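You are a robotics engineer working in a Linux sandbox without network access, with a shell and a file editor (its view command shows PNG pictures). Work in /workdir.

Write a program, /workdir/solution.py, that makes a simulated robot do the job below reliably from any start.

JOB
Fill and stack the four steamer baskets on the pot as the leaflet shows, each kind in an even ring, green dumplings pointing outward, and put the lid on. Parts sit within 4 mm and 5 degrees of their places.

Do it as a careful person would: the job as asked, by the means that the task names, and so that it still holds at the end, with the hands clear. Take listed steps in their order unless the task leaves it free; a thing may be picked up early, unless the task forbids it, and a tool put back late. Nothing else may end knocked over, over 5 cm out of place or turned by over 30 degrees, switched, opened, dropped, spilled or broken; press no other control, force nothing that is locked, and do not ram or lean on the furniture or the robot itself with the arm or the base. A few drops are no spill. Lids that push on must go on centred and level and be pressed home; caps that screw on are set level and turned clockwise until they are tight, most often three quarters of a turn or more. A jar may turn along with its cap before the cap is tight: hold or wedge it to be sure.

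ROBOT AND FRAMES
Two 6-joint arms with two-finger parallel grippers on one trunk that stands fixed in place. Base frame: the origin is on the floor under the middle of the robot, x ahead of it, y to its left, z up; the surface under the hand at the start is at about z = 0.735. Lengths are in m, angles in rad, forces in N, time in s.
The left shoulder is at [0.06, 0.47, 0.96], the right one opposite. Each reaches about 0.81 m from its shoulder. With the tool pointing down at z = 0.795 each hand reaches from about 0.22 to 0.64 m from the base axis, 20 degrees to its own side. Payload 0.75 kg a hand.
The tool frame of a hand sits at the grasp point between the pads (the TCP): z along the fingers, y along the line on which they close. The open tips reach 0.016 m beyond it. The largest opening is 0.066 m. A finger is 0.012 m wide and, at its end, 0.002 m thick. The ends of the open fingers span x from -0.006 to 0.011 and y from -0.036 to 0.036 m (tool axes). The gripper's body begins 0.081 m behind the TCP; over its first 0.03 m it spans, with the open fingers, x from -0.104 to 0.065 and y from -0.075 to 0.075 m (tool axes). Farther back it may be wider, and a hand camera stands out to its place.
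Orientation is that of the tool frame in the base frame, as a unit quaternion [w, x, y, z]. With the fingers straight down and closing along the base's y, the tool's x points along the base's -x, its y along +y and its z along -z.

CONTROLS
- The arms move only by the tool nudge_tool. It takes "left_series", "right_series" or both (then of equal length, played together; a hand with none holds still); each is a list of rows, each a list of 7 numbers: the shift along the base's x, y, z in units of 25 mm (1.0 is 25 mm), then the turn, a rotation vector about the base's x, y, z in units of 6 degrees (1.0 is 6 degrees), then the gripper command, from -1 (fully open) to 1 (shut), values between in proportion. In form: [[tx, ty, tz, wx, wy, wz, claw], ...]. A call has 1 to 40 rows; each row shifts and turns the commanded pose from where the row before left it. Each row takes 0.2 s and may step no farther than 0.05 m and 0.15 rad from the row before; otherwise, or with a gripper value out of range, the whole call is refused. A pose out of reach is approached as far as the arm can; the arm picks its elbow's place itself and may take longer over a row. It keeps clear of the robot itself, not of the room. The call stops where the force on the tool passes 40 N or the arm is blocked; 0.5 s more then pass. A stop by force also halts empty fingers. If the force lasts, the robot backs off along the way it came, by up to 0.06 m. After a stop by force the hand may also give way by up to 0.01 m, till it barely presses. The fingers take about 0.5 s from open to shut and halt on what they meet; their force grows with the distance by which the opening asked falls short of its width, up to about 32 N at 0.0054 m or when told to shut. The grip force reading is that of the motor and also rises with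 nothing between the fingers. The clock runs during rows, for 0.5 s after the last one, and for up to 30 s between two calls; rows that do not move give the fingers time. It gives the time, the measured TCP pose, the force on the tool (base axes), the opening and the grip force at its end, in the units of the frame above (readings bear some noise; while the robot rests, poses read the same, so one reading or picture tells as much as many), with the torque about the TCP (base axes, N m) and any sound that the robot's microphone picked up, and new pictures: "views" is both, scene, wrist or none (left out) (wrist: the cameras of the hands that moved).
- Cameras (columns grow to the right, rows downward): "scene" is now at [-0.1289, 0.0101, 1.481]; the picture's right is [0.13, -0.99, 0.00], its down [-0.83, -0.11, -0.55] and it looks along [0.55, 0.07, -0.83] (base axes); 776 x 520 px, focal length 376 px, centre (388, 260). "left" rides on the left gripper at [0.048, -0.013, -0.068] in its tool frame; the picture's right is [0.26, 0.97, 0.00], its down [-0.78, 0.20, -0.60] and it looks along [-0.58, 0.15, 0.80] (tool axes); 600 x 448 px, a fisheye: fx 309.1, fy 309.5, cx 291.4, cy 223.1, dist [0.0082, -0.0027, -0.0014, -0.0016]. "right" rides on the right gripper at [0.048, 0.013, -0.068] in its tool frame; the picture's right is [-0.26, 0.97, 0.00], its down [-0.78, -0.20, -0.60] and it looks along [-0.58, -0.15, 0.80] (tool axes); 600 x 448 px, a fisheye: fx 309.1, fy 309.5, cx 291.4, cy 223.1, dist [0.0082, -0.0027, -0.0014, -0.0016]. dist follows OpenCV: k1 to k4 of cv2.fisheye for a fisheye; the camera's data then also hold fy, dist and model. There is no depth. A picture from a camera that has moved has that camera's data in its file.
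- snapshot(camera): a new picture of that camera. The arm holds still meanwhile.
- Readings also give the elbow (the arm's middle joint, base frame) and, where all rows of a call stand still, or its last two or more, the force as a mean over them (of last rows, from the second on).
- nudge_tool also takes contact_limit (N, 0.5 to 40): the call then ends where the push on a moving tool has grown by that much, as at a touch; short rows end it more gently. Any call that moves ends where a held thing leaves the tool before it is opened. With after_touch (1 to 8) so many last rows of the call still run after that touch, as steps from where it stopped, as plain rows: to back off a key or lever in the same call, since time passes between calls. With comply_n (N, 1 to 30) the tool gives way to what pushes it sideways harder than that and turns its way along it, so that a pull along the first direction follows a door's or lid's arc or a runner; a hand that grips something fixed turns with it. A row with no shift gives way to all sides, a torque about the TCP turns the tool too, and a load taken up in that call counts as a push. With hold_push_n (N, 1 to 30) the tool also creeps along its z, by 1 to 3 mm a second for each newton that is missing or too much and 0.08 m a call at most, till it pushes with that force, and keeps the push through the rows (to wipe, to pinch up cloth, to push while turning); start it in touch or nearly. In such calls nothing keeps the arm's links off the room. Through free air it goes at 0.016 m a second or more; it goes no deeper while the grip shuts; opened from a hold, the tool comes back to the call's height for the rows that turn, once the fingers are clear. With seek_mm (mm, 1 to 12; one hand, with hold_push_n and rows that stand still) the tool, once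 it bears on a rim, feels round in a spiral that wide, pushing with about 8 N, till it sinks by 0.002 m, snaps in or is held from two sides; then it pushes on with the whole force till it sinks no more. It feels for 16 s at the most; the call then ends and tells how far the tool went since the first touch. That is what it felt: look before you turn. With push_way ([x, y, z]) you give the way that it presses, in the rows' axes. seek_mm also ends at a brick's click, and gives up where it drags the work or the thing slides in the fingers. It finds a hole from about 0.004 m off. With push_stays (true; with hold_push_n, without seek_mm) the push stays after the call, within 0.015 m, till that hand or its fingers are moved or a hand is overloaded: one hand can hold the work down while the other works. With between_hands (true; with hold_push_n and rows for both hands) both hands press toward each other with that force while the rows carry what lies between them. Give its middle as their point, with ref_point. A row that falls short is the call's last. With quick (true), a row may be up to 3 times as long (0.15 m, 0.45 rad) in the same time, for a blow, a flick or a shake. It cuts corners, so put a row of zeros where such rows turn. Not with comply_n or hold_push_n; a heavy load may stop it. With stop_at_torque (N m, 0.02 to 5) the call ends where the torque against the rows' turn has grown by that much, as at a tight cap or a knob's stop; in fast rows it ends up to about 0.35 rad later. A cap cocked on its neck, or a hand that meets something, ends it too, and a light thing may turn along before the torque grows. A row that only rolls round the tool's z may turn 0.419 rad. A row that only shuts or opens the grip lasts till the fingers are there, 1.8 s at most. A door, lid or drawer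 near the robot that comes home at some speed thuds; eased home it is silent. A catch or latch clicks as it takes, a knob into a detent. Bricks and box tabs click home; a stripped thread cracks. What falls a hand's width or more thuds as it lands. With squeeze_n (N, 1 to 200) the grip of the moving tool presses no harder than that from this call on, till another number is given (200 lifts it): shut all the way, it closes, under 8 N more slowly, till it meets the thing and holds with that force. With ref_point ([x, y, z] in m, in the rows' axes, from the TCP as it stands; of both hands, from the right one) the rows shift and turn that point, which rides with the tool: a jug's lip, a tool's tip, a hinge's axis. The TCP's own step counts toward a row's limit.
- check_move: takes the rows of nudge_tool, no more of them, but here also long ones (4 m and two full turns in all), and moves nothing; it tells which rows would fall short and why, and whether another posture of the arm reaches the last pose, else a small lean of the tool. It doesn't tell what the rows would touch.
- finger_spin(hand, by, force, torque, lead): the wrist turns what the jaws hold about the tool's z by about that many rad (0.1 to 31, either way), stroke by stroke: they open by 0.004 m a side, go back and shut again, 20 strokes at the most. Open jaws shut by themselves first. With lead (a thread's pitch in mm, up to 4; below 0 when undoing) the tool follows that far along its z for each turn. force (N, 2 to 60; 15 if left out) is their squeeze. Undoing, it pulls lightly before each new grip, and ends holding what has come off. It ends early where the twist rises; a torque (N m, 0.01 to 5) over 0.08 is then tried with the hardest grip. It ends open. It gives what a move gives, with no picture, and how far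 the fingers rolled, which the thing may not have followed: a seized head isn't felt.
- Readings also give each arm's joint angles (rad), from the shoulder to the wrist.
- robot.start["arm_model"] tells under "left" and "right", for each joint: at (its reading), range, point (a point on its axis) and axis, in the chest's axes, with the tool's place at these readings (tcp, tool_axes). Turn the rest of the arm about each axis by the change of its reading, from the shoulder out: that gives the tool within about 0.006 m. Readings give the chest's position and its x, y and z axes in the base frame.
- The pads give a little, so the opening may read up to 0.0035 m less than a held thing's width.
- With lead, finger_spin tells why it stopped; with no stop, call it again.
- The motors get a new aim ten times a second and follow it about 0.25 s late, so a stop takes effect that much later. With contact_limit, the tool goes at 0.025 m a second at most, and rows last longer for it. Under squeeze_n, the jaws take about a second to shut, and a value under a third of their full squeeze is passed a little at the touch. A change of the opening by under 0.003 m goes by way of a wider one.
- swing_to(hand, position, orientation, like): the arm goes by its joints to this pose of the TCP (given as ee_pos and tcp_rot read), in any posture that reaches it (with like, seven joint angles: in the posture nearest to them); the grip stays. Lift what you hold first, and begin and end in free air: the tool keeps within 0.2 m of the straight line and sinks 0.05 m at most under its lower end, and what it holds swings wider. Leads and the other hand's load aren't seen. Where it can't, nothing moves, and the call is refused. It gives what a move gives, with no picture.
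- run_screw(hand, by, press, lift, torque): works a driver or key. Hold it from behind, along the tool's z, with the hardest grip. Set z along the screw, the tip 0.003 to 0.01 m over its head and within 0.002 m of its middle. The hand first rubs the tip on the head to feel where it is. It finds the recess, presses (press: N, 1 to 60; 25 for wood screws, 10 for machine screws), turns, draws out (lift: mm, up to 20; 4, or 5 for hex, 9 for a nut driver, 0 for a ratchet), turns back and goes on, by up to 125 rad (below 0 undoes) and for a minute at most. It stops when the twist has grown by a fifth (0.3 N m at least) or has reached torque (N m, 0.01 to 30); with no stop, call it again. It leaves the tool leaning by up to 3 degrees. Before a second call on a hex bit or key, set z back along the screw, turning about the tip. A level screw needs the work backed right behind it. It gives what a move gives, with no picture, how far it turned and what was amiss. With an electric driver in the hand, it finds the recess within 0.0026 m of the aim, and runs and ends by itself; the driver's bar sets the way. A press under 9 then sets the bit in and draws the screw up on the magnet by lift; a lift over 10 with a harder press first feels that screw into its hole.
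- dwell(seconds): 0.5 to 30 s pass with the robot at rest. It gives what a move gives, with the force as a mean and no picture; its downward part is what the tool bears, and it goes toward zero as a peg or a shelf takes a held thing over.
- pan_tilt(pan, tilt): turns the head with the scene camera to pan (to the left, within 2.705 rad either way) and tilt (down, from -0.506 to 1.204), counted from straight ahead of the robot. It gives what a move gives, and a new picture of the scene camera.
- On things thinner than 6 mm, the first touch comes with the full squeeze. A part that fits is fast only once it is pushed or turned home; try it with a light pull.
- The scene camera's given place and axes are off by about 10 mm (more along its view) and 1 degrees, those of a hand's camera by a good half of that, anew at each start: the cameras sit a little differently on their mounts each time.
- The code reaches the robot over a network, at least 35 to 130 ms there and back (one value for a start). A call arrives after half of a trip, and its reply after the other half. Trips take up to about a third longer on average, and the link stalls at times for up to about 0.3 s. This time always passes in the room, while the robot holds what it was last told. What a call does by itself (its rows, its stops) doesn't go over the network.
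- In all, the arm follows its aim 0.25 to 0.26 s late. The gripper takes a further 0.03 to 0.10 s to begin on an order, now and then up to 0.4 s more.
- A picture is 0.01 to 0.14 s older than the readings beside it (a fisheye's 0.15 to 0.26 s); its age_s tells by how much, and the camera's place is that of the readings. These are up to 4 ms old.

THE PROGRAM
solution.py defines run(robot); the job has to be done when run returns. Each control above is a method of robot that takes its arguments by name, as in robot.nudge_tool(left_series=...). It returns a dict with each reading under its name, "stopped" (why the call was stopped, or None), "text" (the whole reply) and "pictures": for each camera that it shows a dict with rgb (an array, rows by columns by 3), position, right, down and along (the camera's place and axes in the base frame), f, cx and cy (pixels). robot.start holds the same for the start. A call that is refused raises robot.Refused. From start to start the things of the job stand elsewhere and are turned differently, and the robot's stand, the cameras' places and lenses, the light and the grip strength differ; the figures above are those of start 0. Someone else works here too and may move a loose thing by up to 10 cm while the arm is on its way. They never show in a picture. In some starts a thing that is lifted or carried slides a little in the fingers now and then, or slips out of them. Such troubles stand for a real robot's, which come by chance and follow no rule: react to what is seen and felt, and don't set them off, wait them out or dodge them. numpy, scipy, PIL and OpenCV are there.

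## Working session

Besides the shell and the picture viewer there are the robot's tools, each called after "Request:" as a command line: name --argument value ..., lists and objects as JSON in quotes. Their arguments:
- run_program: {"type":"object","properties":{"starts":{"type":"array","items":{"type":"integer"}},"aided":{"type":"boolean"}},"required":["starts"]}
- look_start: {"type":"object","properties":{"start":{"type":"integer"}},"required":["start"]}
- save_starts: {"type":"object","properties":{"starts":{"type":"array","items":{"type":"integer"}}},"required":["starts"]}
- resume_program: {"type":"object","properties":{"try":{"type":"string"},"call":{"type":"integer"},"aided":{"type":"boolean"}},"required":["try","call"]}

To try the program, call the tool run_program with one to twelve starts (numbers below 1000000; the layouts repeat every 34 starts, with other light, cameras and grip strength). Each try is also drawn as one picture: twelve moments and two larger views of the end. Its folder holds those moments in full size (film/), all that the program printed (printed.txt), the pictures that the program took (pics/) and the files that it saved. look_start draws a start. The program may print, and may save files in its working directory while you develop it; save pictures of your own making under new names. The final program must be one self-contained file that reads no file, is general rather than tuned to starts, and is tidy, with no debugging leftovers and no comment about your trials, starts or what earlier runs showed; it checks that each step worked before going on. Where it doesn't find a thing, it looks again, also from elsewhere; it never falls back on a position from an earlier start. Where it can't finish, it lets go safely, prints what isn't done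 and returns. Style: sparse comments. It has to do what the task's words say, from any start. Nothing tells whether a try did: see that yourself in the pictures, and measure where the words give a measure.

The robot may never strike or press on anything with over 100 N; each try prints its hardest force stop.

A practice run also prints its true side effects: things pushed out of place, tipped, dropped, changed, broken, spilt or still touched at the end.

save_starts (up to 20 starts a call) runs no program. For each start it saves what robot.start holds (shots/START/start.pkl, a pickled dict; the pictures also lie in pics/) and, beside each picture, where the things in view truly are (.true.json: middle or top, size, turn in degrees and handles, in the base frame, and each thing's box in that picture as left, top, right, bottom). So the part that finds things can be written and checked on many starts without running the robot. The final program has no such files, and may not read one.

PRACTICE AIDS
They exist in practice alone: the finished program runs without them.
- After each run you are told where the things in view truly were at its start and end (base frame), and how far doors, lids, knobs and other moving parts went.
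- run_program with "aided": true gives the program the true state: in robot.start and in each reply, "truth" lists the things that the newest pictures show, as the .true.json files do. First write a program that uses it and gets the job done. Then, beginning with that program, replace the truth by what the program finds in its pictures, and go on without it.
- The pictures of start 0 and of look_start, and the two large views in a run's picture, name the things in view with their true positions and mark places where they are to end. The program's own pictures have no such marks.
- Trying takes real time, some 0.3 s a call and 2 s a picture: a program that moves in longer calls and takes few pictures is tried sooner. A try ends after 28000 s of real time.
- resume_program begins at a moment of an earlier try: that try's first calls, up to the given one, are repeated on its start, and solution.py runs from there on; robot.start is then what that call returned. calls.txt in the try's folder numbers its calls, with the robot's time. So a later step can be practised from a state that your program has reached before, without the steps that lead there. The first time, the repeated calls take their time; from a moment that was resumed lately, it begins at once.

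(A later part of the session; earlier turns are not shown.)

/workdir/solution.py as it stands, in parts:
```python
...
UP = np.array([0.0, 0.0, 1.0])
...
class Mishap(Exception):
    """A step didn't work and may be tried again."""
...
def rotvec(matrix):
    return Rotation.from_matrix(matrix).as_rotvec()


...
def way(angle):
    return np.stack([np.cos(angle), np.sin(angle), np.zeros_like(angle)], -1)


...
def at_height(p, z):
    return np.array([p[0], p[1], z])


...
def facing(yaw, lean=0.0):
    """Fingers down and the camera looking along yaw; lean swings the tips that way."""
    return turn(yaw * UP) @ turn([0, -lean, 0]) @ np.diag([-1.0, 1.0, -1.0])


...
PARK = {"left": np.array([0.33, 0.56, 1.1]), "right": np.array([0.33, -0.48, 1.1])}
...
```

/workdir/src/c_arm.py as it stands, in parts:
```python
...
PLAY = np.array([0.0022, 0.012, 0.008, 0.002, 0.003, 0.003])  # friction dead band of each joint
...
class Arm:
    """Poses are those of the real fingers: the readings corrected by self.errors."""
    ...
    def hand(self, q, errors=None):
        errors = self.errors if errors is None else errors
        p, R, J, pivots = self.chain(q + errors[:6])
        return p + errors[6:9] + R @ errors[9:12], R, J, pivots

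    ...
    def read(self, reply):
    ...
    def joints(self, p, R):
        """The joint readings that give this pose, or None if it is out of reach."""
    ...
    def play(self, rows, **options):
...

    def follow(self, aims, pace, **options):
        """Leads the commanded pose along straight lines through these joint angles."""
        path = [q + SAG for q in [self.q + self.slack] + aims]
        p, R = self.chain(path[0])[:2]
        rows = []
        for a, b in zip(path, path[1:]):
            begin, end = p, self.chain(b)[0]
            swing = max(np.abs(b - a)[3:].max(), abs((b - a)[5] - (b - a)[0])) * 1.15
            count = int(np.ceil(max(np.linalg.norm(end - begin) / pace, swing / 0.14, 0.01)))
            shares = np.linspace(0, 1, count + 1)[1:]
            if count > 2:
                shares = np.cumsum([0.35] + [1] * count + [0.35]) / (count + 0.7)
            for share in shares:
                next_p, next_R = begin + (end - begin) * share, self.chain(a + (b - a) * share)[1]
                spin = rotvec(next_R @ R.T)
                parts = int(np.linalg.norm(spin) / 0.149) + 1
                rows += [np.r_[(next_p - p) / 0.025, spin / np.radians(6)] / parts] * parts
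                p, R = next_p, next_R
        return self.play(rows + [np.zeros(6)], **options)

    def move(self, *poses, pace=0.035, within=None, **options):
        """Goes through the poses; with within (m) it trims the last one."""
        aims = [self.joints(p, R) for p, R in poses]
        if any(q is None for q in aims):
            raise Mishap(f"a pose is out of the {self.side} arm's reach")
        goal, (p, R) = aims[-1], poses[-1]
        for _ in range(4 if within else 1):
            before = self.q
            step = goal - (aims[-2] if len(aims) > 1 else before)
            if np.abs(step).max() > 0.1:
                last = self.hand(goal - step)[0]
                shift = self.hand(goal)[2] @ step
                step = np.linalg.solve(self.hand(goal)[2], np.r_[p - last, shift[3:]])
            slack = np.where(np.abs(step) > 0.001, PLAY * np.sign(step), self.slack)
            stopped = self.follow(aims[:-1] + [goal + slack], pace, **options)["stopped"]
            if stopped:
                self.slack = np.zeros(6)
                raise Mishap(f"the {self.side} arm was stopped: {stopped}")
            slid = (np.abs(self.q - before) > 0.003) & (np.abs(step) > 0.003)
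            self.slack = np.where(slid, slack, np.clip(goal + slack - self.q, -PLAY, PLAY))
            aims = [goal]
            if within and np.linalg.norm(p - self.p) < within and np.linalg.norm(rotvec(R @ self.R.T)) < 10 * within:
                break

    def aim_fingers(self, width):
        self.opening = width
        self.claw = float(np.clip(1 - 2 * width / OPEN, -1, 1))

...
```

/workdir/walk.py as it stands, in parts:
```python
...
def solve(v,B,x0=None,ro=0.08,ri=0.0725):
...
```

```bash
cd /workdir; cut -c1-150 runs/011_start0/trace.txt | sed -n 14,135p; head -c 1200 runs/011_start0/calls.txt
```

```text
    50 c22   mv r n1 to 373.8 -303.2 890.0 err[-0.4 0.1 -6.1] rot1.1 F[3 2 -1] w66.0 q4,5,6[0.0 1.0 -0.0] calls1
    53 c24   mv r n1 to 380.8 -221.9 960.0 err[-1.0 -0.3 -2.2] rot0.1 F[-5 -4 -2] w66.0 q4,5,6[-0.0 1.3 1.3] calls1
    56 c26   mv r n1 to 457.8 -195.1 890.0 err[-0.6 -0.4 0.8] rot0.3 F[-6 -4 -0] w66.0 q4,5,6[0.0 1.2 2.4] calls1
    62 c28   mv r n1 to 341.5 -1.3 900.0 err[-1.8 -1.0 -2.2] rot0.5 F[-4 -8 -1] w66.0 q4,5,6[0.0 1.4 0.0] calls1
    67 c30   mv r n1 to 330.0 -480.0 1100.0 err[1.1 -0.3 0.5] rot0.7 F[0 0 -3] w66.0 q4,5,6[-0.0 1.7 -0.0] calls1
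    81 c32   fit v4 pot q0.83 s1.00 d[0.0 -0.0 -0.1] t0.7
    81 c32   fit v4 lid q1.00 s1.00 d[0.0 -0.0 -0.0] t0.2
    81 c32   note_food [v4]
    81 c32     -> bun3 cone4 dumpling4 purse4
    81 c32 ==== 1 bringing the pot within reach
    81 c32 move_vessel basket(372.4 209.6 802.0 y-52.3 t0.1) basket(550.0 210.9 802.2 y22.0 t0.0)
    81 c32   look_down_on basket(550.0 210.9 802.2 y22.0 t0.0)
    86 c33     mv l n1 to 535.9 225.0 892.2 err[-0.7 -2.4 -4.5] rot0.8 F[-8 5 -0] w66.0 q4,5,6[-0.0 1.3 -0.3] calls1
    86 c34     fit v34 basket q0.87 s0.84 d[0.8 -0.6 -0.2] t0.2
    86 c34     -> basket(550.9 210.3 802.0 y21.4 t0.2)
    86 c34   pick_vessel basket(372.4 209.6 802.0 y-52.3 t0.1) 550.9 210.3 852.0 ..
    86 c34     look_down_on basket(372.4 209.6 802.0 y-52.3 t0.1)
    89 c35       mv l n1 to 362.4 226.9 892.0 err[0.6 0.1 2.3] rot0.5 F[5 -4 -1] w66.0 q4,5,6[-0.0 1.0 -0.4] calls1
    89 c36       fit v36 basket q0.87 s0.89 d[0.2 0.1 -0.6] t0.2
    89 c36       -> basket(372.6 209.7 801.3 y-52.8 t0.2)
    91 c37     mv l n1 to 297.5 198.0 841.3 err[1.3 0.3 0.4] rot0.1 F[1 -1 2] w28.1 q4,5,6[-0.0 0.8 -0.6] calls1
    91 c38     fit v38 basket q0.89 s0.78 d[-0.2 0.4 0.2] t0.2
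    93 c39     mv l n2 to 297.3 198.6 791.5 err[-0.4 -0.0 0.1] rot0.5 F[1 -1 2] w28.1 q4,5,6[-0.0 0.7 -0.6] calls1
    93 c39     take l basket(372.4 210.1 801.5 y-52.8 t0.2) 0.003 0.012 200
    95 c40       -> width 6.3
    96 c41     mv l n1 to 297.3 198.6 821.5 err[-0.3 -0.9 -0.7] rot0.3 F[0 -1 -5] w6.1 q4,5,6[-0.0 0.8 -0.6] calls1
    96 c41   put_vessel basket(550.9 210.3 802.0 y21.4 t0.2) ..
   100 c42     mv l n3 to 477.3 188.8 863.4 err[0.1 -0.2 7.3] rot0.8 F[-6 3 -2] w6.1 q4,5,6[-0.0 1.2 -0.7] calls1
   100 c43     check_hold l v43
   100 c43       fit v43 basket q0.57 s0.28 d[0.3 -2.9 0.8] t1.0
   100 c43       fit v43 basket q0.86 s0.29 d[0.4 -4.4 0.2] t0.9
   100 c43       -> -2.4 75.9 -10.5 rot[-0.2 -0.0 0.0] was 1.9 76.7 -10.3
   104 c47     mv l n2 to 476.8 193.2 849.5 err[-0.2 0.5 -0.3] rot0.2 F[3 -2 -3] w6.1 q4,5,6[-0.0 1.1 -0.8] calls4
   106 c48     mv l n1 to 476.8 193.2 840.5 err[-0.6 -1.2 0.6] rot0.4 F[1 0 1] w6.1 q4,5,6[-0.0 1.1 -0.7] calls1
   106 c48     let_go l 0.022
   110 c50     mv l n1 to 476.8 193.2 886.5 err[-0.2 -1.3 -0.6] rot0.4 F[0 -0 -3] w22.2 q4,5,6[-0.0 1.2 -0.7] calls1
   110 c50   look_down_on basket(550.1 209.5 851.9 y-44.7 t0.3)
   111 c51     mv l n1 to 545.0 228.8 941.9 err[0.7 0.7 1.5] rot0.7 F[-10 5 -2] w65.8 q4,5,6[-0.0 1.5 -0.9] calls1
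   111 c52     fit v52 basket q0.92 s0.89 d[-0.5 -0.5 -1.9] t0.2
   111 c52     -> basket(549.6 209.1 850.0 y-46.8 t0.2)
   111 c52 move_vessel lid(368.0 27.7 768.5 y0.0 t0.2) basket(370.9 389.2 802.0 y-89.5 t0.2)
   111 c52   look_down_on basket(370.9 389.2 802.0 y-89.5 t0.2)
   115 c53     mv l n1 to 360.9 406.5 892.0 err[0.9 -1.5 5.7] rot0.4 F[6 -2 -1] w65.8 q4,5,6[-0.0 0.9 -0.9] calls1
   115 c54     fit v54 basket q0.93 s0.90 d[0.6 0.2 -0.3] t0.1
   115 c54     -> basket(371.5 389.4 801.7 y-89.4 t0.1)
   115 c54   pick_vessel lid(368.0 27.7 768.5 y0.0 t0.2) 371.5 389.4 818.7 ..
   115 c54     look_down_on lid(368.0 27.7 768.5 y0.0 t0.2)
   119 c55       mv l n1 to 373.2 47.1 858.5 err[-2.6 -0.6 -4.8] rot0.5 F[-6 8 -0] w65.8 q4,5,6[-0.0 1.2 -0.9] calls1
   119 c56       fit v56 lid q0.94 s0.86 d[-0.3 -0.6 0.3] t0.3
   119 c56       -> lid(367.7 27.1 768.8 y0.0 t0.3)
   121 c57     mv l n1 to 367.1 24.9 845.8 err[-0.3 -0.2 -0.5] rot0.6 F[-6 8 -1] w45.9 q4,5,6[-0.0 1.3 -0.9] calls1
   121 c58     fit v58 lid q0.87 s0.66 d[-0.1 0.2 -0.3] t0.4
   125 c62     mv l n2 to 367.1 25.3 795.5 err[2.4 -2.4 2.3] rot0.5 F[4 -7 5] w45.7 q4,5,6[-0.0 1.1 -0.9] calls4
   125 c62     take l lid(367.6 27.3 768.5 y0.0 t0.3) 0.018 0.034 200
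   127 c63       -> width 23.8
   129 c64     mv l n1 to 367.1 25.3 825.5 err[-3.1 3.0 -12.4] rot1.7 F[0 1 -4] w23.8 q4,5,6[-0.0 1.2 -0.9] calls1
   129 c64   put_vessel basket(371.5 389.4 801.7 y-89.4 t0.1) ..
   133 c65     mv l n3 to 376.4 387.9 871.9 err[3.7 -3.3 9.1] rot1.2 F[2 -1 -5] w23.8 q4,5,6[-0.0 0.9 -0.8] calls1
   133 c66     check_hold l v66
   133 c66       fit v66 lid q0.75 s0.54 d[4.3 -1.3 1.7] t0.8
   133 c66       fit v66 lid q0.71 s0.56 d[4.4 -1.4 1.7] t0.8
   133 c66       -> 0.8 -0.9 29.6 rot[0.6 -0.0 0.0] was 4.1 -4.1 31.0
   137 c70     mv l n2 to 371.9 389.0 856.3 err[0.6 -0.5 0.9] rot0.4 F[6 -1 -2] w23.8 q4,5,6[-0.0 0.8 -0.8] calls4
   139 c71     mv l n1 to 371.9 389.0 847.3 err[0.9 -0.0 -0.2] rot0.4 F[1 -0 5] w23.8 q4,5,6[-0.0 0.8 -0.8] calls1
   139 c71     let_go l 0.040
   142 c73     mv l n1 to 371.9 389.0 893.3 err[1.3 -0.7 2.6] rot0.5 F[-0 -1 -4] w39.8 q4,5,6[-0.0 0.9 -0.8] calls1
   142 c73   look_down_on lid(372.4 389.3 817.6 y45.4 t0.2)
   143 c74     mv l n1 to 362.4 406.6 907.6 err[-1.0 0.4 -0.4] rot0.2 F[5 -1 -2] w65.8 q4,5,6[-0.0 1.0 -0.9] calls1
   143 c75     fit v75 lid q0.94 s0.86 d[-1.6 0.1 -0.7] t0.1
   143 c75     -> lid(370.8 389.4 816.9 y45.4 t0.1)
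   143 c75 drag_pot 362.4 184.6 818.3
   143 c75   look_down_on pot(539.9 28.4 818.3 y90.5 t0.0)
   147 c76     mv l n1 to 474.8 89.7 908.3 err[-1.3 -0.9 -5.3] rot0.7 F[-7 7 -1] w65.8 q4,5,6[-0.0 1.5 -0.1] calls1
   147 c77     fit v77 pot q0.81 s0.73 d[-2.3 -0.6 3.4] t0.2
   147 c77     -> pot(537.6 27.9 821.7 y90.5 t0.2)
   150 c78   mv l n1 to 482.5 80.2 857.7 err[1.3 0.3 -0.1] rot0.5 F[-8 10 -1] w27.8 q4,5,6[-0.0 1.4 -1.6] calls1
   152 c79   mv l n2 to 482.5 80.2 817.7 err[-1.3 1.4 -0.3] rot0.2 F[0 -1 2] w27.8 q4,5,6[-0.0 1.3 -1.6] calls1
   152 c79   take l pot(537.6 27.9 821.7 y90.5 t0.2) 0.001 0.014 200
   154 c80     -> width 8.1
   160 c81   mv l n2 to 305.5 238.1 816.2 err[1.6 -2.7 4.8] rot0.9 F[6 -7 -6] w7.3 q4,5,6[-0.0 0.7 -1.6] calls1
   160 c81   let_go l 0.028
   164 c83   mv l n1 to 307.2 238.0 871.3 err[0.7 -0.9 0.5] rot0.4 F[0 1 -4] w28.3 q4,5,6[-0.0 0.9 -1.6] calls1
   164 c83 drag_pot 362.4 184.6 818.3
   164 c83   look_down_on pot(363.2 181.1 822.0 y89.8 t0.0)
   165 c84     mv l n1 to 377.4 195.3 912.0 err[-1.6 -0.1 -2.0] rot0.2 F[-4 5 -0] w66.0 q4,5,6[-0.0 1.1 -1.7] calls1
   165 c85     fit v85 pot q0.79 s0.87 d[-2.6 2.0 0.4] t0.7
   165 c85     -> pot(360.6 183.2 822.4 y89.8 t0.7)
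   165 c85 look_down_on pot(360.6 183.2 822.4 y89.8 t0.7) 0.130
   167 c86   mv l n1 to 374.7 197.3 952.4 err[1.2 0.2 -1.0] rot0.1 F[0 -0 -3] w66.0 q4,5,6[-0.0 1.2 -1.7] calls1
   167 c87   fit v87 pot q0.85 s0.94 d[0.2 0.4 -0.2] t0.7
   167 c87   -> pot(360.8 183.6 822.3 y89.8 t0.7)
   167 c87 ==== 2 the basket for the buns
   167 c87 move_vessel basket(549.6 209.1 850.0 y-46.8 t0.2) pot(360.8 183.6 822.3 y-67.0 t0.0) -1.169
   167 c87   look_down_on pot(360.8 183.6 822.3 y-67.0 t0.0)
   168 c88     mv l n1 to 374.9 197.7 912.3 err[-0.6 0.6 0.8] rot0.5 F[1 -0 2] w66.0 q4,5,6[-0.0 1.1 -1.7] calls1
   168 c89     fit v89 pot q0.80 s0.87 d[0.0 -0.6 -0.1] t0.8
   168 c89     -> pot(360.8 183.0 822.2 y-67.0 t0.8)
   168 c89   pick_vessel basket(549.6 209.1 850.0 y-46.8 t0.2) 360.8 183.0 872.2 [-1.169]
   168 c89     look_down_on basket(549.6 209.1 850.0 y-46.8 t0.2)
   170 c90       mv l n1 to 554.8 228.4 940.0 err[0.6 2.8 -2.2] rot0.3 F[-10 5 -2] w66.0 q4,5,6[-0.0 1.5 -1.4] calls1
   170 c91       fit v91 basket q0.98 s0.86 d[0.1 -0.5 0.0] t0.2
   170 c91       -> basket(549.7 208.5 850.0 y-47.2 t0.2)
   172 c92     mv l n1 to 476.7 229.0 890.4 err[-0.2 -1.9 -1.1] rot0.5 F[9 -5 -2] w28.1 q4,5,6[-0.0 1.2 -1.4] calls1
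   172 c93     fit v93 basket q0.93 s0.78 d[-0.4 0.3 0.3] t0.3
   175 c95     mv l n2 to 476.1 229.5 840.7 err[0.4 -0.3 0.0] rot0.2 F[-6 4 0] w28.1 q4,5,6[-0.0 1.1 -1.4] calls2
   175 c95     take l basket(549.3 208.8 850.4 y-47.2 t0.2) 0.003 0.012 200
   177 c96       -> width 6.3
   179 c97     mv l n1 to 476.1 229.5 870.7 err[-0.5 1.0 -3.4] rot0.5 F[0 -0 -6] w6.3 q4,5,6[-0.0 1.1 -1.4] calls1
   179 c97   put_vessel pot(360.8 183.0 822.2 y-67.0 t0.8) [-1.169]
   181 c98     mv l n3 to 298.8 226.5 884.5 err[4.6 -2.9 8.6] rot1.0 F[3 -3 -3] w6.3 q4,5,6[-0.0 1.0 -1.4] calls1
   181 c99     check_hold l v99
   181 c99       fit v99 basket q0.82 s0.28 d[2.4 2.3 -0.6] t0.8
   181 c99       fit v99 basket q0.82 s0.28 d[2.3 2.3 -0.6] t0.8
   181 c99       -> 6.0 76.1 -9.6 rot[0.2 -0.0 -0.0] was 2.7 75.6 -10.2
   184 c101     mv l n2 to 296.4 224.2 870.8 err[-0.5 -0.1 -0.5] rot0.4 F[0 0 1] w6.3 q4,5,6[-0.0 0.9 -1.4] calls2
   186 c102     mv l n1 to 296.4 224.2 861.8 err[-0.3 0.0 -1.1] rot0.4 F[0 -0 2] w6.3 q4,5,6[-0.0 0.9 -1.4] calls1
   186 c102     let_go l 0.022
   189 c104     mv l n1 to 296.4 224.2 907.8 err[0.8 -1.4 3.2] rot0.4 F[-0 0 -4] w22.3 q4,5,6[-0.0 1.0 -1.4] calls1
   189 c104   look_down_on basket(360.3 182.7 870.3 y-67.3 t0.2)
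   191 c105     mv l n1 to 370.3 200.0 960.3 err[-0.4 0.9 -1.9] rot0.3 F[-5 3 -1] w66.0 q4,5,6[-0.0 1.3 -1.4] calls1
   191 c106     fit v106 basket q0.90 s0.87 d[-0.1 0.3 -0.9] t0.2
   191 c106     -> basket(360.1 183.0 869.4 y-64.7 t0.2)
1 4.2 s nudge_tool
2 6.9 s nudge_tool
3 8.0 s pan_tilt
4 8.1 s snapshot
5 14.4 s nudge_tool
6 14.5 s snapshot
7 17.6 s nudge_tool
8 17.7 s snapshot
9 21.0 s nudge_tool
10 21.1 s snapshot
11 24.4 s nudge_tool
12 24.5 s snapshot
13 27.6 s nudge_tool
14 27.7 s snapshot
15 32.8 s nudge_tool
16 32.9 s snapshot
17 37.4 s nudge_tool
18 43.1 s nudge_tool
19 43.2 s snapshot
20 46.3 s nudge_tool
21 46.4 s snapshot
22 49.8 s nudge_tool
23 49.8 s snapshot
24 53.1 s nudge_tool
25 53.2 s snapshot
26 56.4 s nudge_tool
27 56.4 s snapshot
28 62.3 s nudge_tool
29 62.4 s snapshot
30 66.7 s nudge_tool
31 80.0 s nudge_tool
32 80.8 s nudge_tool
33 86.5 s nudge_tool
34 86.6 s snapshot
35 89.0 s nudge_tool
36 89.0 s snapshot
37 91.2 s nudge_tool
38 91.2 s snapshot
39 93.2 s nudge_tool
40 94.6 s nudge_tool
41 96.5 s nudge_tool
42 99.5 s nudge_tool
43 99.6 s snapshot
44 101.0 s nudge_tool
45 102.1 s nudge_tool
46 103.0 s nudge_tool
47 104.0 s nudge_tool
48 106.3 s nudge_tool
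49 107.7 s nudge_tool
50 109.6 s nudge_tool
51 111.4 s nudge_tool
52 111.4 s snapshot
53 115.2 s nudge_tool
54 115.2 s snapshot
55 118.7 s nudge_tool
56 118.7 s snapshot
57 120.6 s nudge_tool
58 120.6 s snapshot
59 122.6 s nudge_tool
60
```

View /workdir/start0/pics/000_scene.png

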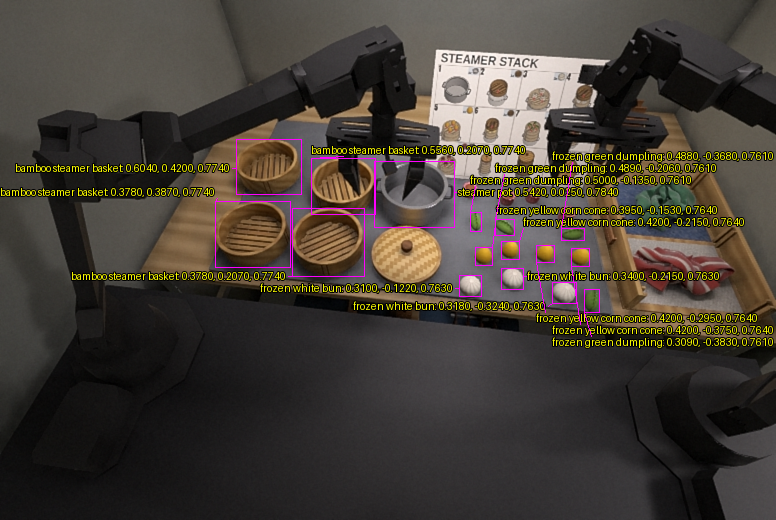

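```bash
cd /workdir; cut -c1-140 runs/011_start0/trace.txt | sed -n 136,330p | grep -v "fit v" | sed 's/q4,5,6//' | head -130
```

```text
   191 c106 ==== 3 the buns
   191 c107 note_food [v107]
   191 c107   -> bun3 cone4 dumpling4 purse4
   191 c107 pick r bun(316.1 -322.4 747.0 y0.0 t0.0)
   195 c108   mv r n1 to 317.6 -320.9 823.0 err[3.6 2.4 3.5] rot1.4 F[1 0 3] w66.0 [-0.0 0.7 -0.2] calls1
   200 c113   mv r n2 to 318.4 -320.6 767.2 err[-0.3 0.0 -0.8] rot0.3 F[-3 -2 2] w66.0 [-0.0 0.5 -0.2] calls4
   200 c113   take r bun(317.0 -322.0 747.2 y45.0 t0.0) 0.036 0.049 20
   202 c114     -> width 43.2
   204 c115   mv r n1 to 318.4 -320.6 823.2 err[-0.8 0.2 0.7] rot0.2 F[-0 0 -5] w43.2 [-0.0 0.7 -0.2] calls1
   204 c115 put_down r
   207 c116   mv r n1 to 330.7 -27.2 817.1 err[-1.4 -2.1 -4.3] rot0.7 F[-4 -7 1] w43.2 [-0.0 1.1 -0.2] calls1
   208 c117   mv r n1 to 330.7 -27.2 767.1 err[-0.0 -0.7 -0.2] rot0.3 F[-1 -2 6] w43.2 [-0.0 1.0 -0.2] calls1
   208 c117   let_go r 0.059
   212 c119   mv r n1 to 330.7 -27.2 817.1 err[-0.6 1.1 -2.2] rot0.9 F[-1 -0 -5] w59.2 [-0.0 1.2 -0.2] calls1
   216 c120 mv r n1 to 330.0 -480.0 1100.0 err[2.1 -0.4 2.0] rot0.3 F[-1 -1 -4] w59.2 [-0.0 1.7 0.0] calls1
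   216 c120 pick l bun(330.1 -30.6 747.0 y75.1 t0.0)
   220 c121   mv l n3 to 328.7 -32.0 823.0 err[-0.5 1.3 -2.2] rot0.4 F[-4 7 0] w66.0 [-0.0 1.3 -1.3] calls1
   226 c126   mv l n2 to 327.5 -32.1 766.6 err[0.2 -1.6 3.2] rot0.2 F[2 -2 -3] w66.0 [-0.0 1.2 -1.3] calls4
   226 c126   take l bun(329.0 -30.7 746.6 y-135.0 t0.0) 0.036 0.049 20
   228 c127     -> width 43.9
   229 c128   mv l n1 to 327.5 -32.1 822.6 err[-1.2 0.7 -6.3] rot0.5 F[-1 -1 -4] w43.9 [-0.0 1.3 -1.3] calls1
   229 c128 place bun 2
   239 c130   mv l n3 to 355.8 146.4 909.7 err[2.8 -4.2 10.4] rot1.0 F[2 -2 -3] w43.9 [-0.0 1.2 2.2] calls2
   239 c131   check_hold l v131
   239 c131     -> 3.9 0.1 22.2 rot[0.2 1.5 0.0] was 2.2 0.0 23.5
   241 c133   mv l n1 to 356.4 148.6 908.5 err[0.0 -1.0 1.2] rot0.4 F[-4 4 -0] w43.9 [-0.0 1.2 2.3] calls2
   246 c137   mv l n2 to 356.4 148.6 849.5 err[0.6 -0.8 0.7] rot0.2 F[4 -5 8] w43.9 [-0.1 1.0 2.3] calls4
   246 c137   let_go l 0.053
   249 c139   mv l n1 to 356.4 148.6 908.5 err[0.3 0.0 0.1] rot0.3 F[1 0 -3] w52.9 [-0.0 1.2 2.2] calls1
   249 c139 inspect bun
   249 c139   look_down_on basket(360.3 184.1 869.5 y-64.7 t0.2)
   250 c140     mv l n1 to 360.3 164.1 959.5 err[0.0 -0.6 3.1] rot0.3 F[-1 1 -3] w65.8 [-0.0 1.3 2.3] calls1
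   250 c141     -> basket(360.1 184.3 870.7 y-64.7 t0.2)
   250 c141   -> [0, 1] -1.4 0.2 -0.4 0.0
   250 c142 note_food [v142]
   250 c142   -> bun2 cone4 dumpling4 purse4
   250 c142 pick r bun(337.4 -212.6 747.0 y0.0 t0.0)
   254 c143   mv r n1 to 338.8 -211.2 823.0 err[-1.0 2.2 2.1] rot0.6 F[-4 -3 1] w65.3 [-0.0 0.8 0.0] calls1
   260 c148   mv r n2 to 339.9 -210.7 767.1 err[1.0 0.1 0.5] rot0.3 F[-1 -1 -4] w65.3 [-0.0 0.7 -0.0] calls4
   260 c148   take r bun(338.5 -212.1 747.1 y45.0 t0.0) 0.036 0.049 20
   262 c149     -> width 44.1
   264 c150   mv r n1 to 339.9 -210.7 823.1 err[-0.1 -1.4 -1.1] rot0.4 F[0 0 -4] w44.1 [-0.0 0.8 0.0] calls1
   264 c150 put_down r
   266 c151   mv r n1 to 332.3 -26.0 819.5 err[-1.8 -0.7 -2.8] rot0.4 F[-4 -7 -1] w44.1 [-0.0 1.1 0.0] calls1
   268 c152   mv r n1 to 332.3 -26.0 769.5 err[-0.3 -0.8 -0.1] rot0.3 F[0 2 2] w44.1 [-0.0 1.0 0.0] calls1
   268 c152   let_go r 0.060
   270 c154   mv r n1 to 332.3 -26.0 819.5 err[1.3 0.9 -0.9] rot0.5 F[0 0 -3] w60.1 [-0.0 1.1 0.0] calls1
   275 c155 mv r n1 to 330.0 -480.0 1100.0 err[2.2 0.5 2.4] rot0.4 F[-1 1 -3] w60.1 [-0.0 1.7 0.0] calls1
   275 c155 pick l bun(329.7 -30.9 747.0 y60.0 t0.0)
   278 c156   mv l n1 to 330.2 -29.0 823.0 err[-2.8 0.8 -3.3] rot0.6 F[-5 10 1] w65.8 [-0.0 1.3 2.4] calls1
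   283 c161   mv l n2 to 329.2 -28.1 767.0 err[0.4 0.6 -2.5] rot0.2 F[6 -11 -2] w66.0 [-0.0 1.2 2.4] calls4
   283 c161   take l bun(328.7 -30.0 747.0 y75.0 t0.0) 0.036 0.049 20
   285 c162     -> width 43.9
   286 c163   mv l n1 to 329.2 -28.1 823.0 err[-0.1 0.9 -3.5] rot0.4 F[0 -2 -3] w43.9 [-0.0 1.3 2.4] calls1
   286 c163 place bun 1
   293 c164   mv l n3 to 330.6 206.4 905.1 err[3.3 -5.1 13.0] rot0.6 F[3 -3 -2] w43.9 [-0.0 1.1 0.1] calls1
   293 c165   check_hold l v165
   293 c165     -> 2.1 0.0 17.7 rot[0.0 0.0 0.0] was 2.1 0.0 17.7
   294 c166   mv l n1 to 332.0 205.9 905.2 err[0.3 -1.2 0.6] rot0.2 F[0 -1 2] w43.9 [-0.0 1.0 0.1] calls1
   296 c167   mv l n2 to 332.0 205.9 846.2 err[0.2 0.2 0.4] rot0.2 F[0 -1 2] w43.9 [-0.0 0.9 0.1] calls1
   296 c167   let_go l 0.053
   299 c169   mv l n1 to 332.0 205.9 905.2 err[0.6 -1.8 2.8] rot0.8 F[0 1 -3] w52.9 [-0.0 1.0 0.1] calls1
   299 c169 inspect bun
   299 c169   look_down_on basket(361.5 183.7 870.8 y-64.7 t0.2)
   300 c170     mv l n1 to 344.1 193.7 960.8 err[-0.6 0.5 -4.6] rot0.9 F[-3 4 -2] w66.0 [-0.0 1.2 0.2] calls1
   300 c171     -> basket(360.6 184.4 869.7 y-64.7 t0.1)
   300 c171   -> [0, 2] 2.7 -4.3 0.0 0.0 | 2.2 -0.2 -3.4 37.0
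   300 c171 pick l bun(358.5 141.3 826.7 y-97.0 t0.0)
   304 c172   mv l n1 to 358.5 139.3 902.7 err[1.3 0.7 -1.9] rot0.5 F[-4 5 1] w53.2 [-0.0 1.1 -0.8] calls1
   310 c177   mv l n2 to 353.2 143.6 846.9 err[0.5 0.1 0.5] rot0.3 F[-6 7 6] w52.6 [-0.0 1.0 -1.0] calls4
   310 c177   take l bun(353.7 145.5 826.9 y-105.0 t0.0) 0.036 0.049 20
   311 c178     -> width 44.4
   313 c179   mv l n1 to 353.2 143.6 902.9 err[-1.0 -0.1 -3.1] rot0.4 F[-0 -1 -4] w44.4 [-0.0 1.1 -1.0] calls1
   313 c179 place bun 2
   319 c180   mv l n1 to 356.2 147.6 906.0 err[0.0 -2.4 1.5] rot0.4 F[-1 1 -3] w44.4 [-0.0 1.2 2.2] calls1
   319 c181   check_hold l v181
   319 c181     -> 1.7 0.1 18.7 rot[-0.4 4.2 -0.0] was 2.0 0.0 19.6
   326 c182   mv l n1 to 356.4 144.3 905.2 err[-1.1 0.4 -0.7] rot0.3 F[3 -4 -1] w44.4 [0.0 1.1 -0.9] calls1
   330 c185   mv l n2 to 356.4 144.3 846.2 err[0.0 -0.5 0.2] rot0.3 F[-0 1 6] w44.4 [0.0 0.9 -1.0] calls3
   330 c185   let_go l 0.053
   333 c187   mv l n1 to 356.4 144.3 905.2 err[0.5 -0.6 -1.1] rot0.4 F[-0 0 -4] w53.4 [0.0 1.1 -0.9] calls1
   333 c187 inspect bun
   333 c187   look_down_on basket(361.3 183.3 869.7 y-64.7 t0.1)
   335 c188     mv l n1 to 361.3 203.3 959.7 err[-0.8 0.8 1.1] rot0.3 F[5 -4 -0] w66.0 [-0.0 1.2 -0.9] calls1
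   335 c189     -> basket(359.8 182.8 869.6 y-64.7 t0.4)
   335 c189   -> [0, 1] 0.1 0.5 0.2 0.0 | 1.4 -3.2 -7.6 37.0
   335 c189 pick l bun(330.1 203.1 818.9 y0.0 t0.0)
   338 c190   mv l n1 to 331.8 202.1 894.9 err[0.7 0.3 -0.1] rot0.2 F[1 -0 3] w52.9 [-0.0 1.0 0.2] calls1
   344 c195   mv l n2 to 336.6 204.0 841.6 err[1.0 -1.9 2.6] rot0.9 F[-4 1 26] w52.6 [-0.0 0.9 -0.0] calls4
   344 c195   take l bun(335.2 205.4 821.6 y-45.0 t2.3) 0.036 0.049 20
   346 c196     -> width 44.5
   348 c197   mv l n1 to 336.6 204.0 897.6 err[-2.2 2.7 -10.3] rot1.7 F[-1 -0 -3] w44.4 [-0.0 1.0 -0.1] calls1
   348 c197 place bun 1
   349 c198   mv l n1 to 332.1 204.0 909.0 err[0.2 0.6 0.8] rot0.3 F[0 -1 -4] w44.4 [0.0 1.0 -0.1] calls1
   349 c199   check_hold l v199
   349 c199     -> 4.4 0.0 22.7 rot[0.0 0.0 0.0] was 4.4 0.0 22.7
   350 c200   mv l n1 to 334.0 203.0 909.2 err[0.3 -0.1 -0.0] rot0.3 F[-4 4 -1] w44.4 [0.0 1.0 -0.1] calls1
   355 c204   mv l n2 to 334.0 203.0 850.2 err[-0.7 -0.5 -0.8] rot0.4 F[4 -5 -2] w44.4 [0.0 0.9 -0.1] calls4
   355 c204   let_go l 0.053
   358 c206   mv l n1 to 334.0 203.0 909.2 err[0.6 -1.8 2.5] rot0.2 F[3 -3 -1] w53.4 [0.0 1.1 -0.1] calls1
   358 c206 inspect bun
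   358 c206   look_down_on basket(361.7 181.9 869.7 y-64.7 t0.4)
   359 c207     mv l n1 to 347.6 196.0 959.7 err[-2.1 0.6 -5.4] rot0.6 F[-2 3 -2] w66.0 [-0.0 1.2 -0.1] calls1
   359 c208     -> basket(361.9 182.0 869.5 y-64.7 t0.1)
   359 c208   -> [0] 0.0 0.5 0.4 0.0 | -0.1 -1.2 -7.6 37.0
   359 c209 note_food [v209]
   359 c209   -> bun1 cone4 dumpling4 purse4
   359 c209 pick r bun(306.8 -120.0 747.0 y0.0 t0.0)
   364 c210   mv r n1 to 307.8 -118.3 823.0 err[-2.5 0.6 3.1] rot0.5 F[-4 -3 1] w65.1 [-0.0 0.9 -0.0] calls1
   366 c212   mv r n2 to 308.7 -117.8 767.1 err[-0.5 0.3 0.3] rot0.3 F[1 0 2] w65.1 [-0.0 0.8 -0.1] calls1
   366 c212   take r bun(307.7 -119.5 747.1 y60.0 t0.0) 0.036 0.049 20
   368 c213     -> width 44.4
   370 c214   mv r n1 to 308.7 -117.8 823.1 err[1.5 1.0 -0.5] rot0.2 F[-0 -0 -5] w44.4 [-0.0 0.9 -0.0] calls1
   370 c214 put_down r
   372 c215   mv r n1 to 330.4 -29.4 816.2 err[0.7 -0.4 0.3] rot0.3 F[-4 -8 1] w44.4 [-0.0 1.1 0.0] calls1
   374 c216   mv r n1 to 330.4 -29.4 766.2 err[-0.7 -0.8 -0.9] rot0.3 F[-0 -0 4] w44.4 [-0.0 1.0 0.0] calls1
   374 c216   let_go r 0.060
   377 c218   mv r n1 to 330.4 -29.4 816.2 err[-0.4 1.1 -2.1] rot0.5 F[2 3 -4] w60.4 [-0.0 1.1 -0.0] calls1
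   381 c219 mv r n1 to 330.0 -480.0 1100.0 err[1.3 -0.6 2.2] rot0.3 F[-1 -1 -4] w60.4 [-0.0 1.7 0.0] calls1
   381 c219 pick l bun(329.3 -30.9 747.0 y59.9 t0.0)
   386 c220   mv l n3 to 330.3 -32.6 823.0 err[0.7 1.2 1.0] rot0.2 F[-4 8 2] w66.0 [-0.0 1.3 0.0] calls1
   391 c225   mv l n2 to 329.4 -32.2 767.1 err[-0.4 1.4 -2.5] rot0.5 F[-5 7 1] w66.0 [-0.0 1.2 -0.0] calls4
   391 c225   take l bun(328.4 -30.4 747.1 y-60.0 t0.0) 0.036 0.049 20
   393 c226     -> width 43.7
   395 c227   mv l n1 to 329.4 -32.2 823.1 err[-0.4 -1.9 -1.9] rot0.2 F[1 -3 -3] w43.7 [-0.0 1.3 0.0] calls1
   395 c227 place bun 0
   401 c228   mv l n3 to 397.3 196.9 904.0 err[1.6 -1.8 6.7] rot0.8 F[3 -2 -2] w43.7 [-0.0 1.2 -2.1] calls1
   401 c229   check_hold l v229
   401 c229     -> 0.6 0.6 17.4 rot[0.1 -0.1 -0.0] was 0.5 0.0 17.8
   403 c231   mv l n1 to 395.8 197.4 903.8 err[-0.4 0.3 -1.4] rot0.3 F[1 -1 1] w43.7 [-0.0 1.1 -2.1] calls2
```

```bash
cd /workdir; python3 - <<'E'
import re
s=open('src/c_arm.py').read()
a=s.index('    def move(self'); b=s.index('    def aim_fingers')
s=s[:a]+'''    def lead(self, aims, slack, pace):
        """Goes through the joint angles; the command ends beyond the last ones by slack."""
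        before = self.q
        stopped = self.follow(aims[:-1] + [aims[-1] + slack], pace)["stopped"]
        if stopped:
            self.slack = np.zeros(6)
            raise Mishap(f"the {self.side} arm was stopped: {stopped}")
        slid = (self.q - before) * np.sign(slack) > 0.0015 if len(aims) == 1 else True
        self.slack = np.where(slid, PLAY * np.sign(slack), np.clip(aims[-1] + slack - self.q, -PLAY, PLAY))

    def last_senses(self, aims):
        """Which way each joint turns last on the straight lines through these joint angles."""
        senses = np.where(self.slack < 0, -1, 1)
        for a, b in zip([self.q] + aims, aims):
            end, _, J, _ = self.hand(b)
            rate = np.linalg.solve(J, np.r_[end - self.hand(a)[0], J[3:] @ (b - a)])
            senses = np.where(np.abs(rate) > 0.002, np.sign(rate), senses)
        return senses

    def move(self, *poses, pace=0.035, within=None):
        """Goes through the poses. With within (m) it stops short and creeps up, since turning back is inexact."""
        aims = [self.joints(p, R) for p, R in poses]
        if any(q is None for q in aims):
            raise Mishap(f"a pose is out of the {self.side} arm's reach")
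        goal, (p, R) = aims[-1], poses[-1]
        self.lead(aims, PLAY * self.last_senses(aims) * (0.75 if within else 1), pace)
        for _ in range(5 if within else 0):
            if np.linalg.norm(p - self.p) < within and np.linalg.norm(rotvec(R @ self.R.T)) < 12 * within:
                break
            miss = goal - self.q
            onward = PLAY * np.sign(miss)
            slack = np.where(np.abs(miss) > 0.0007, self.slack + 0.7 * (onward - self.slack), self.slack)
            self.lead([goal], slack, pace)

'''+s[b:]
s=s.replace('def follow(self, aims, pace, **options):','def follow(self, aims, pace):').replace('return self.play(rows + [np.zeros(6)], **options)','return self.play(rows + [np.zeros(6)])')
open('src/c_arm.py','w').write(s)
E
cat > tmp/exp_move.py <<'E'

import pickle
def run(robot):
    rng=np.random.default_rng(1); L=[]
    arms=[Arm(robot,'left'),Arm(robot,'right')]
    for arm in arms: arm.move((PARK[arm.side],facing(0)))
    f0=Arm.follow
    def f(self,aims,pace):
        q,s=self.q,self.slack; r=f0(self,aims,pace); L[-1]['steps'].append((q,s,aims[-1],self.q,self.p)); return r
    Arm.follow=f
    for k in range(26):
        arm=arms[k>=20]; sg=1 if k<20 else -1
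        r=rng.uniform(0.36,0.55) if k%2 else rng.uniform(0.36,0.44); h=-sg*rng.uniform(0.2,0.9)
        p=at_height(arm.shoulder+r*way(h),0.88 if k%2 else rng.uniform(0.88,1.02)); R=facing(h+rng.uniform(-2,2))
        if arm.joints(p+0.055*UP,R) is None: continue
        if k==20: L.append(dict(steps=[],tag='x',p=p)); arms[0].move((PARK['left'],facing(0)))
        L.append(dict(steps=[],tag='above',p=p+0.055*UP,goal=arm.joints(p+0.055*UP,R))); arm.move((p+0.055*UP,R))
        p=p+rng.normal(size=3)*0.0015
        L.append(dict(steps=[],tag='down',p=p,goal=arm.joints(p,R))); arm.move((p+0.055*UP,R),(p,R),pace=0.02,within=0.0007)
        q=arm.q; pp=arm.p; arm.play([np.zeros(6)]*3); L[-1]['creep']=arm.p-pp
        L.append(dict(steps=[],tag='up',p=p+0.055*UP,goal=arm.joints(p+0.055*UP,R))); arm.move((p+0.055*UP,R))
    pickle.dump(L,open('moves.pkl','wb'))
E
cat src/[a-s]_*.py tmp/exp_move.py > solution.py
```

```text
(no output)
```

Request:
run_program --starts '[0,4]'

```text
start 0: the program ran to its end; ended at 305 s after 192 calls; force stops 0; side effects: none; picture: runs/012_start0/film.png
truly, at the start (base frame, m): steamer pot middle [0.542, 0.025, 0.784], turned -90.0 degrees; bamboo steamer basket middle [0.378, 0.387, 0.774], turned -90.0 degrees; frozen white bun middle [0.31, -0.122, 0.763], turned -3.0 degrees; frozen white bun middle [0.34, -0.215, 0.763], turned -9.0 degrees; frozen white bun middle [0.318, -0.324, 0.763], turned -83.0 degrees; bamboo steamer basket middle [0.378, 0.207, 0.774], turned -53.0 degrees; frozen yellow corn cone middle [0.395, -0.153, 0.764], turned -81.0 degrees; frozen yellow corn cone middle [0.42, -0.215, 0.764], turned -2.0 degrees; frozen yellow corn cone middle [0.42, -0.295, 0.764], turned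 -9.0 degrees; frozen yellow corn cone middle [0.42, -0.375, 0.764], turned -3.0 degrees; bamboo steamer basket middle [0.604, 0.42, 0.774], turned -166.0 degrees; frozen green dumpling middle [0.5, -0.135, 0.761], turned 8.0 degrees; frozen green dumpling middle [0.489, -0.206, 0.761], turned -126.0 degrees; frozen green dumpling middle [0.309, -0.383, 0.761], turned -13.0 degrees; frozen green dumpling middle [0.488, -0.368, 0.761], turned 101.0 degrees; bamboo steamer basket middle [0.556, 0.207, 0.774], turned 21.0 degrees
truly, at the end (base frame, m): steamer pot middle [0.542, 0.025, 0.784], turned -90.0 degrees; bamboo steamer basket middle [0.378, 0.387, 0.774], turned -90.0 degrees; frozen white bun middle [0.31, -0.122, 0.763], turned -3.0 degrees; frozen white bun middle [0.34, -0.215, 0.763], turned -9.0 degrees; frozen white bun middle [0.318, -0.324, 0.763], turned -83.0 degrees; bamboo steamer basket middle [0.378, 0.207, 0.774], turned -53.0 degrees; frozen yellow corn cone middle [0.395, -0.153, 0.764], turned -81.0 degrees; frozen yellow corn cone middle [0.42, -0.215, 0.764], turned -2.0 degrees; frozen yellow corn cone middle [0.42, -0.295, 0.764], turned -9.0 degrees; frozen yellow corn cone middle [0.42, -0.375, 0.764], turned -3.0 degrees; bamboo steamer basket middle [0.604, 0.42, 0.774], turned -166.0 degrees; frozen green dumpling middle [0.5, -0.135, 0.761], turned 8.0 degrees; frozen green dumpling middle [0.489, -0.206, 0.761], turned -126.0 degrees; frozen green dumpling middle [0.309, -0.383, 0.761], turned -13.0 degrees; frozen green dumpling middle [0.488, -0.368, 0.761], turned 101.0 degrees; bamboo steamer basket middle [0.556, 0.207, 0.774], turned 21.0 degrees

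start 4: the program ran to its end; ended at 322 s after 204 calls; force stops 0; side effects: none; picture: runs/012_start4/film.png
truly, at the start (base frame, m): steamer pot middle [0.594, 0.078, 0.784], turned -90.0 degrees; bamboo steamer basket middle [0.428, 0.439, 0.774], turned -90.0 degrees; frozen white bun middle [0.393, -0.083, 0.763], turned 0.0 degrees; frozen white bun middle [0.409, -0.331, 0.763], turned 79.0 degrees; frozen white bun middle [0.393, -0.243, 0.763], turned -5.0 degrees; bamboo steamer basket middle [0.429, 0.259, 0.774], turned -53.0 degrees; frozen yellow corn cone middle [0.363, -0.152, 0.764], turned -41.0 degrees; frozen yellow corn cone middle [0.473, -0.163, 0.764], turned -2.0 degrees; frozen yellow corn cone middle [0.473, -0.243, 0.764], turned -9.0 degrees; frozen yellow corn cone middle [0.474, -0.323, 0.764], turned -2.0 degrees; bamboo steamer basket middle [0.606, 0.44, 0.774], turned -16.0 degrees; frozen green dumpling middle [0.583, -0.072, 0.761], turned 97.0 degrees; frozen green dumpling middle [0.547, -0.14, 0.761], turned -29.0 degrees; frozen green dumpling middle [0.559, -0.221, 0.761], turned 145.0 degrees; frozen green dumpling middle [0.554, -0.322, 0.761], turned -8.0 degrees; bamboo steamer basket middle [0.607, 0.26, 0.774], turned 21.0 degrees
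truly, at the end (base frame, m): steamer pot middle [0.594, 0.078, 0.784], turned -90.0 degrees; bamboo steamer basket middle [0.428, 0.439, 0.774], turned -90.0 degrees; frozen white bun middle [0.393, -0.083, 0.763], turned 0.0 degrees; frozen white bun middle [0.409, -0.331, 0.763], turned 79.0 degrees; frozen white bun middle [0.393, -0.243, 0.763], turned -5.0 degrees; bamboo steamer basket middle [0.429, 0.259, 0.774], turned -53.0 degrees; frozen yellow corn cone middle [0.363, -0.152, 0.764], turned -41.0 degrees; frozen yellow corn cone middle [0.473, -0.163, 0.764], turned -2.0 degrees; frozen yellow corn cone middle [0.473, -0.243, 0.764], turned -9.0 degrees; frozen yellow corn cone middle [0.474, -0.323, 0.764], turned -2.0 degrees; bamboo steamer basket middle [0.606, 0.44, 0.774], turned -16.0 degrees; frozen green dumpling middle [0.583, -0.072, 0.761], turned 97.0 degrees; frozen green dumpling middle [0.547, -0.14, 0.761], turned -29.0 degrees; frozen green dumpling middle [0.559, -0.221, 0.761], turned 145.0 degrees; frozen green dumpling middle [0.554, -0.322, 0.761], turned -8.0 degrees; bamboo steamer basket middle [0.607, 0.26, 0.774], turned 21.0 degrees
```

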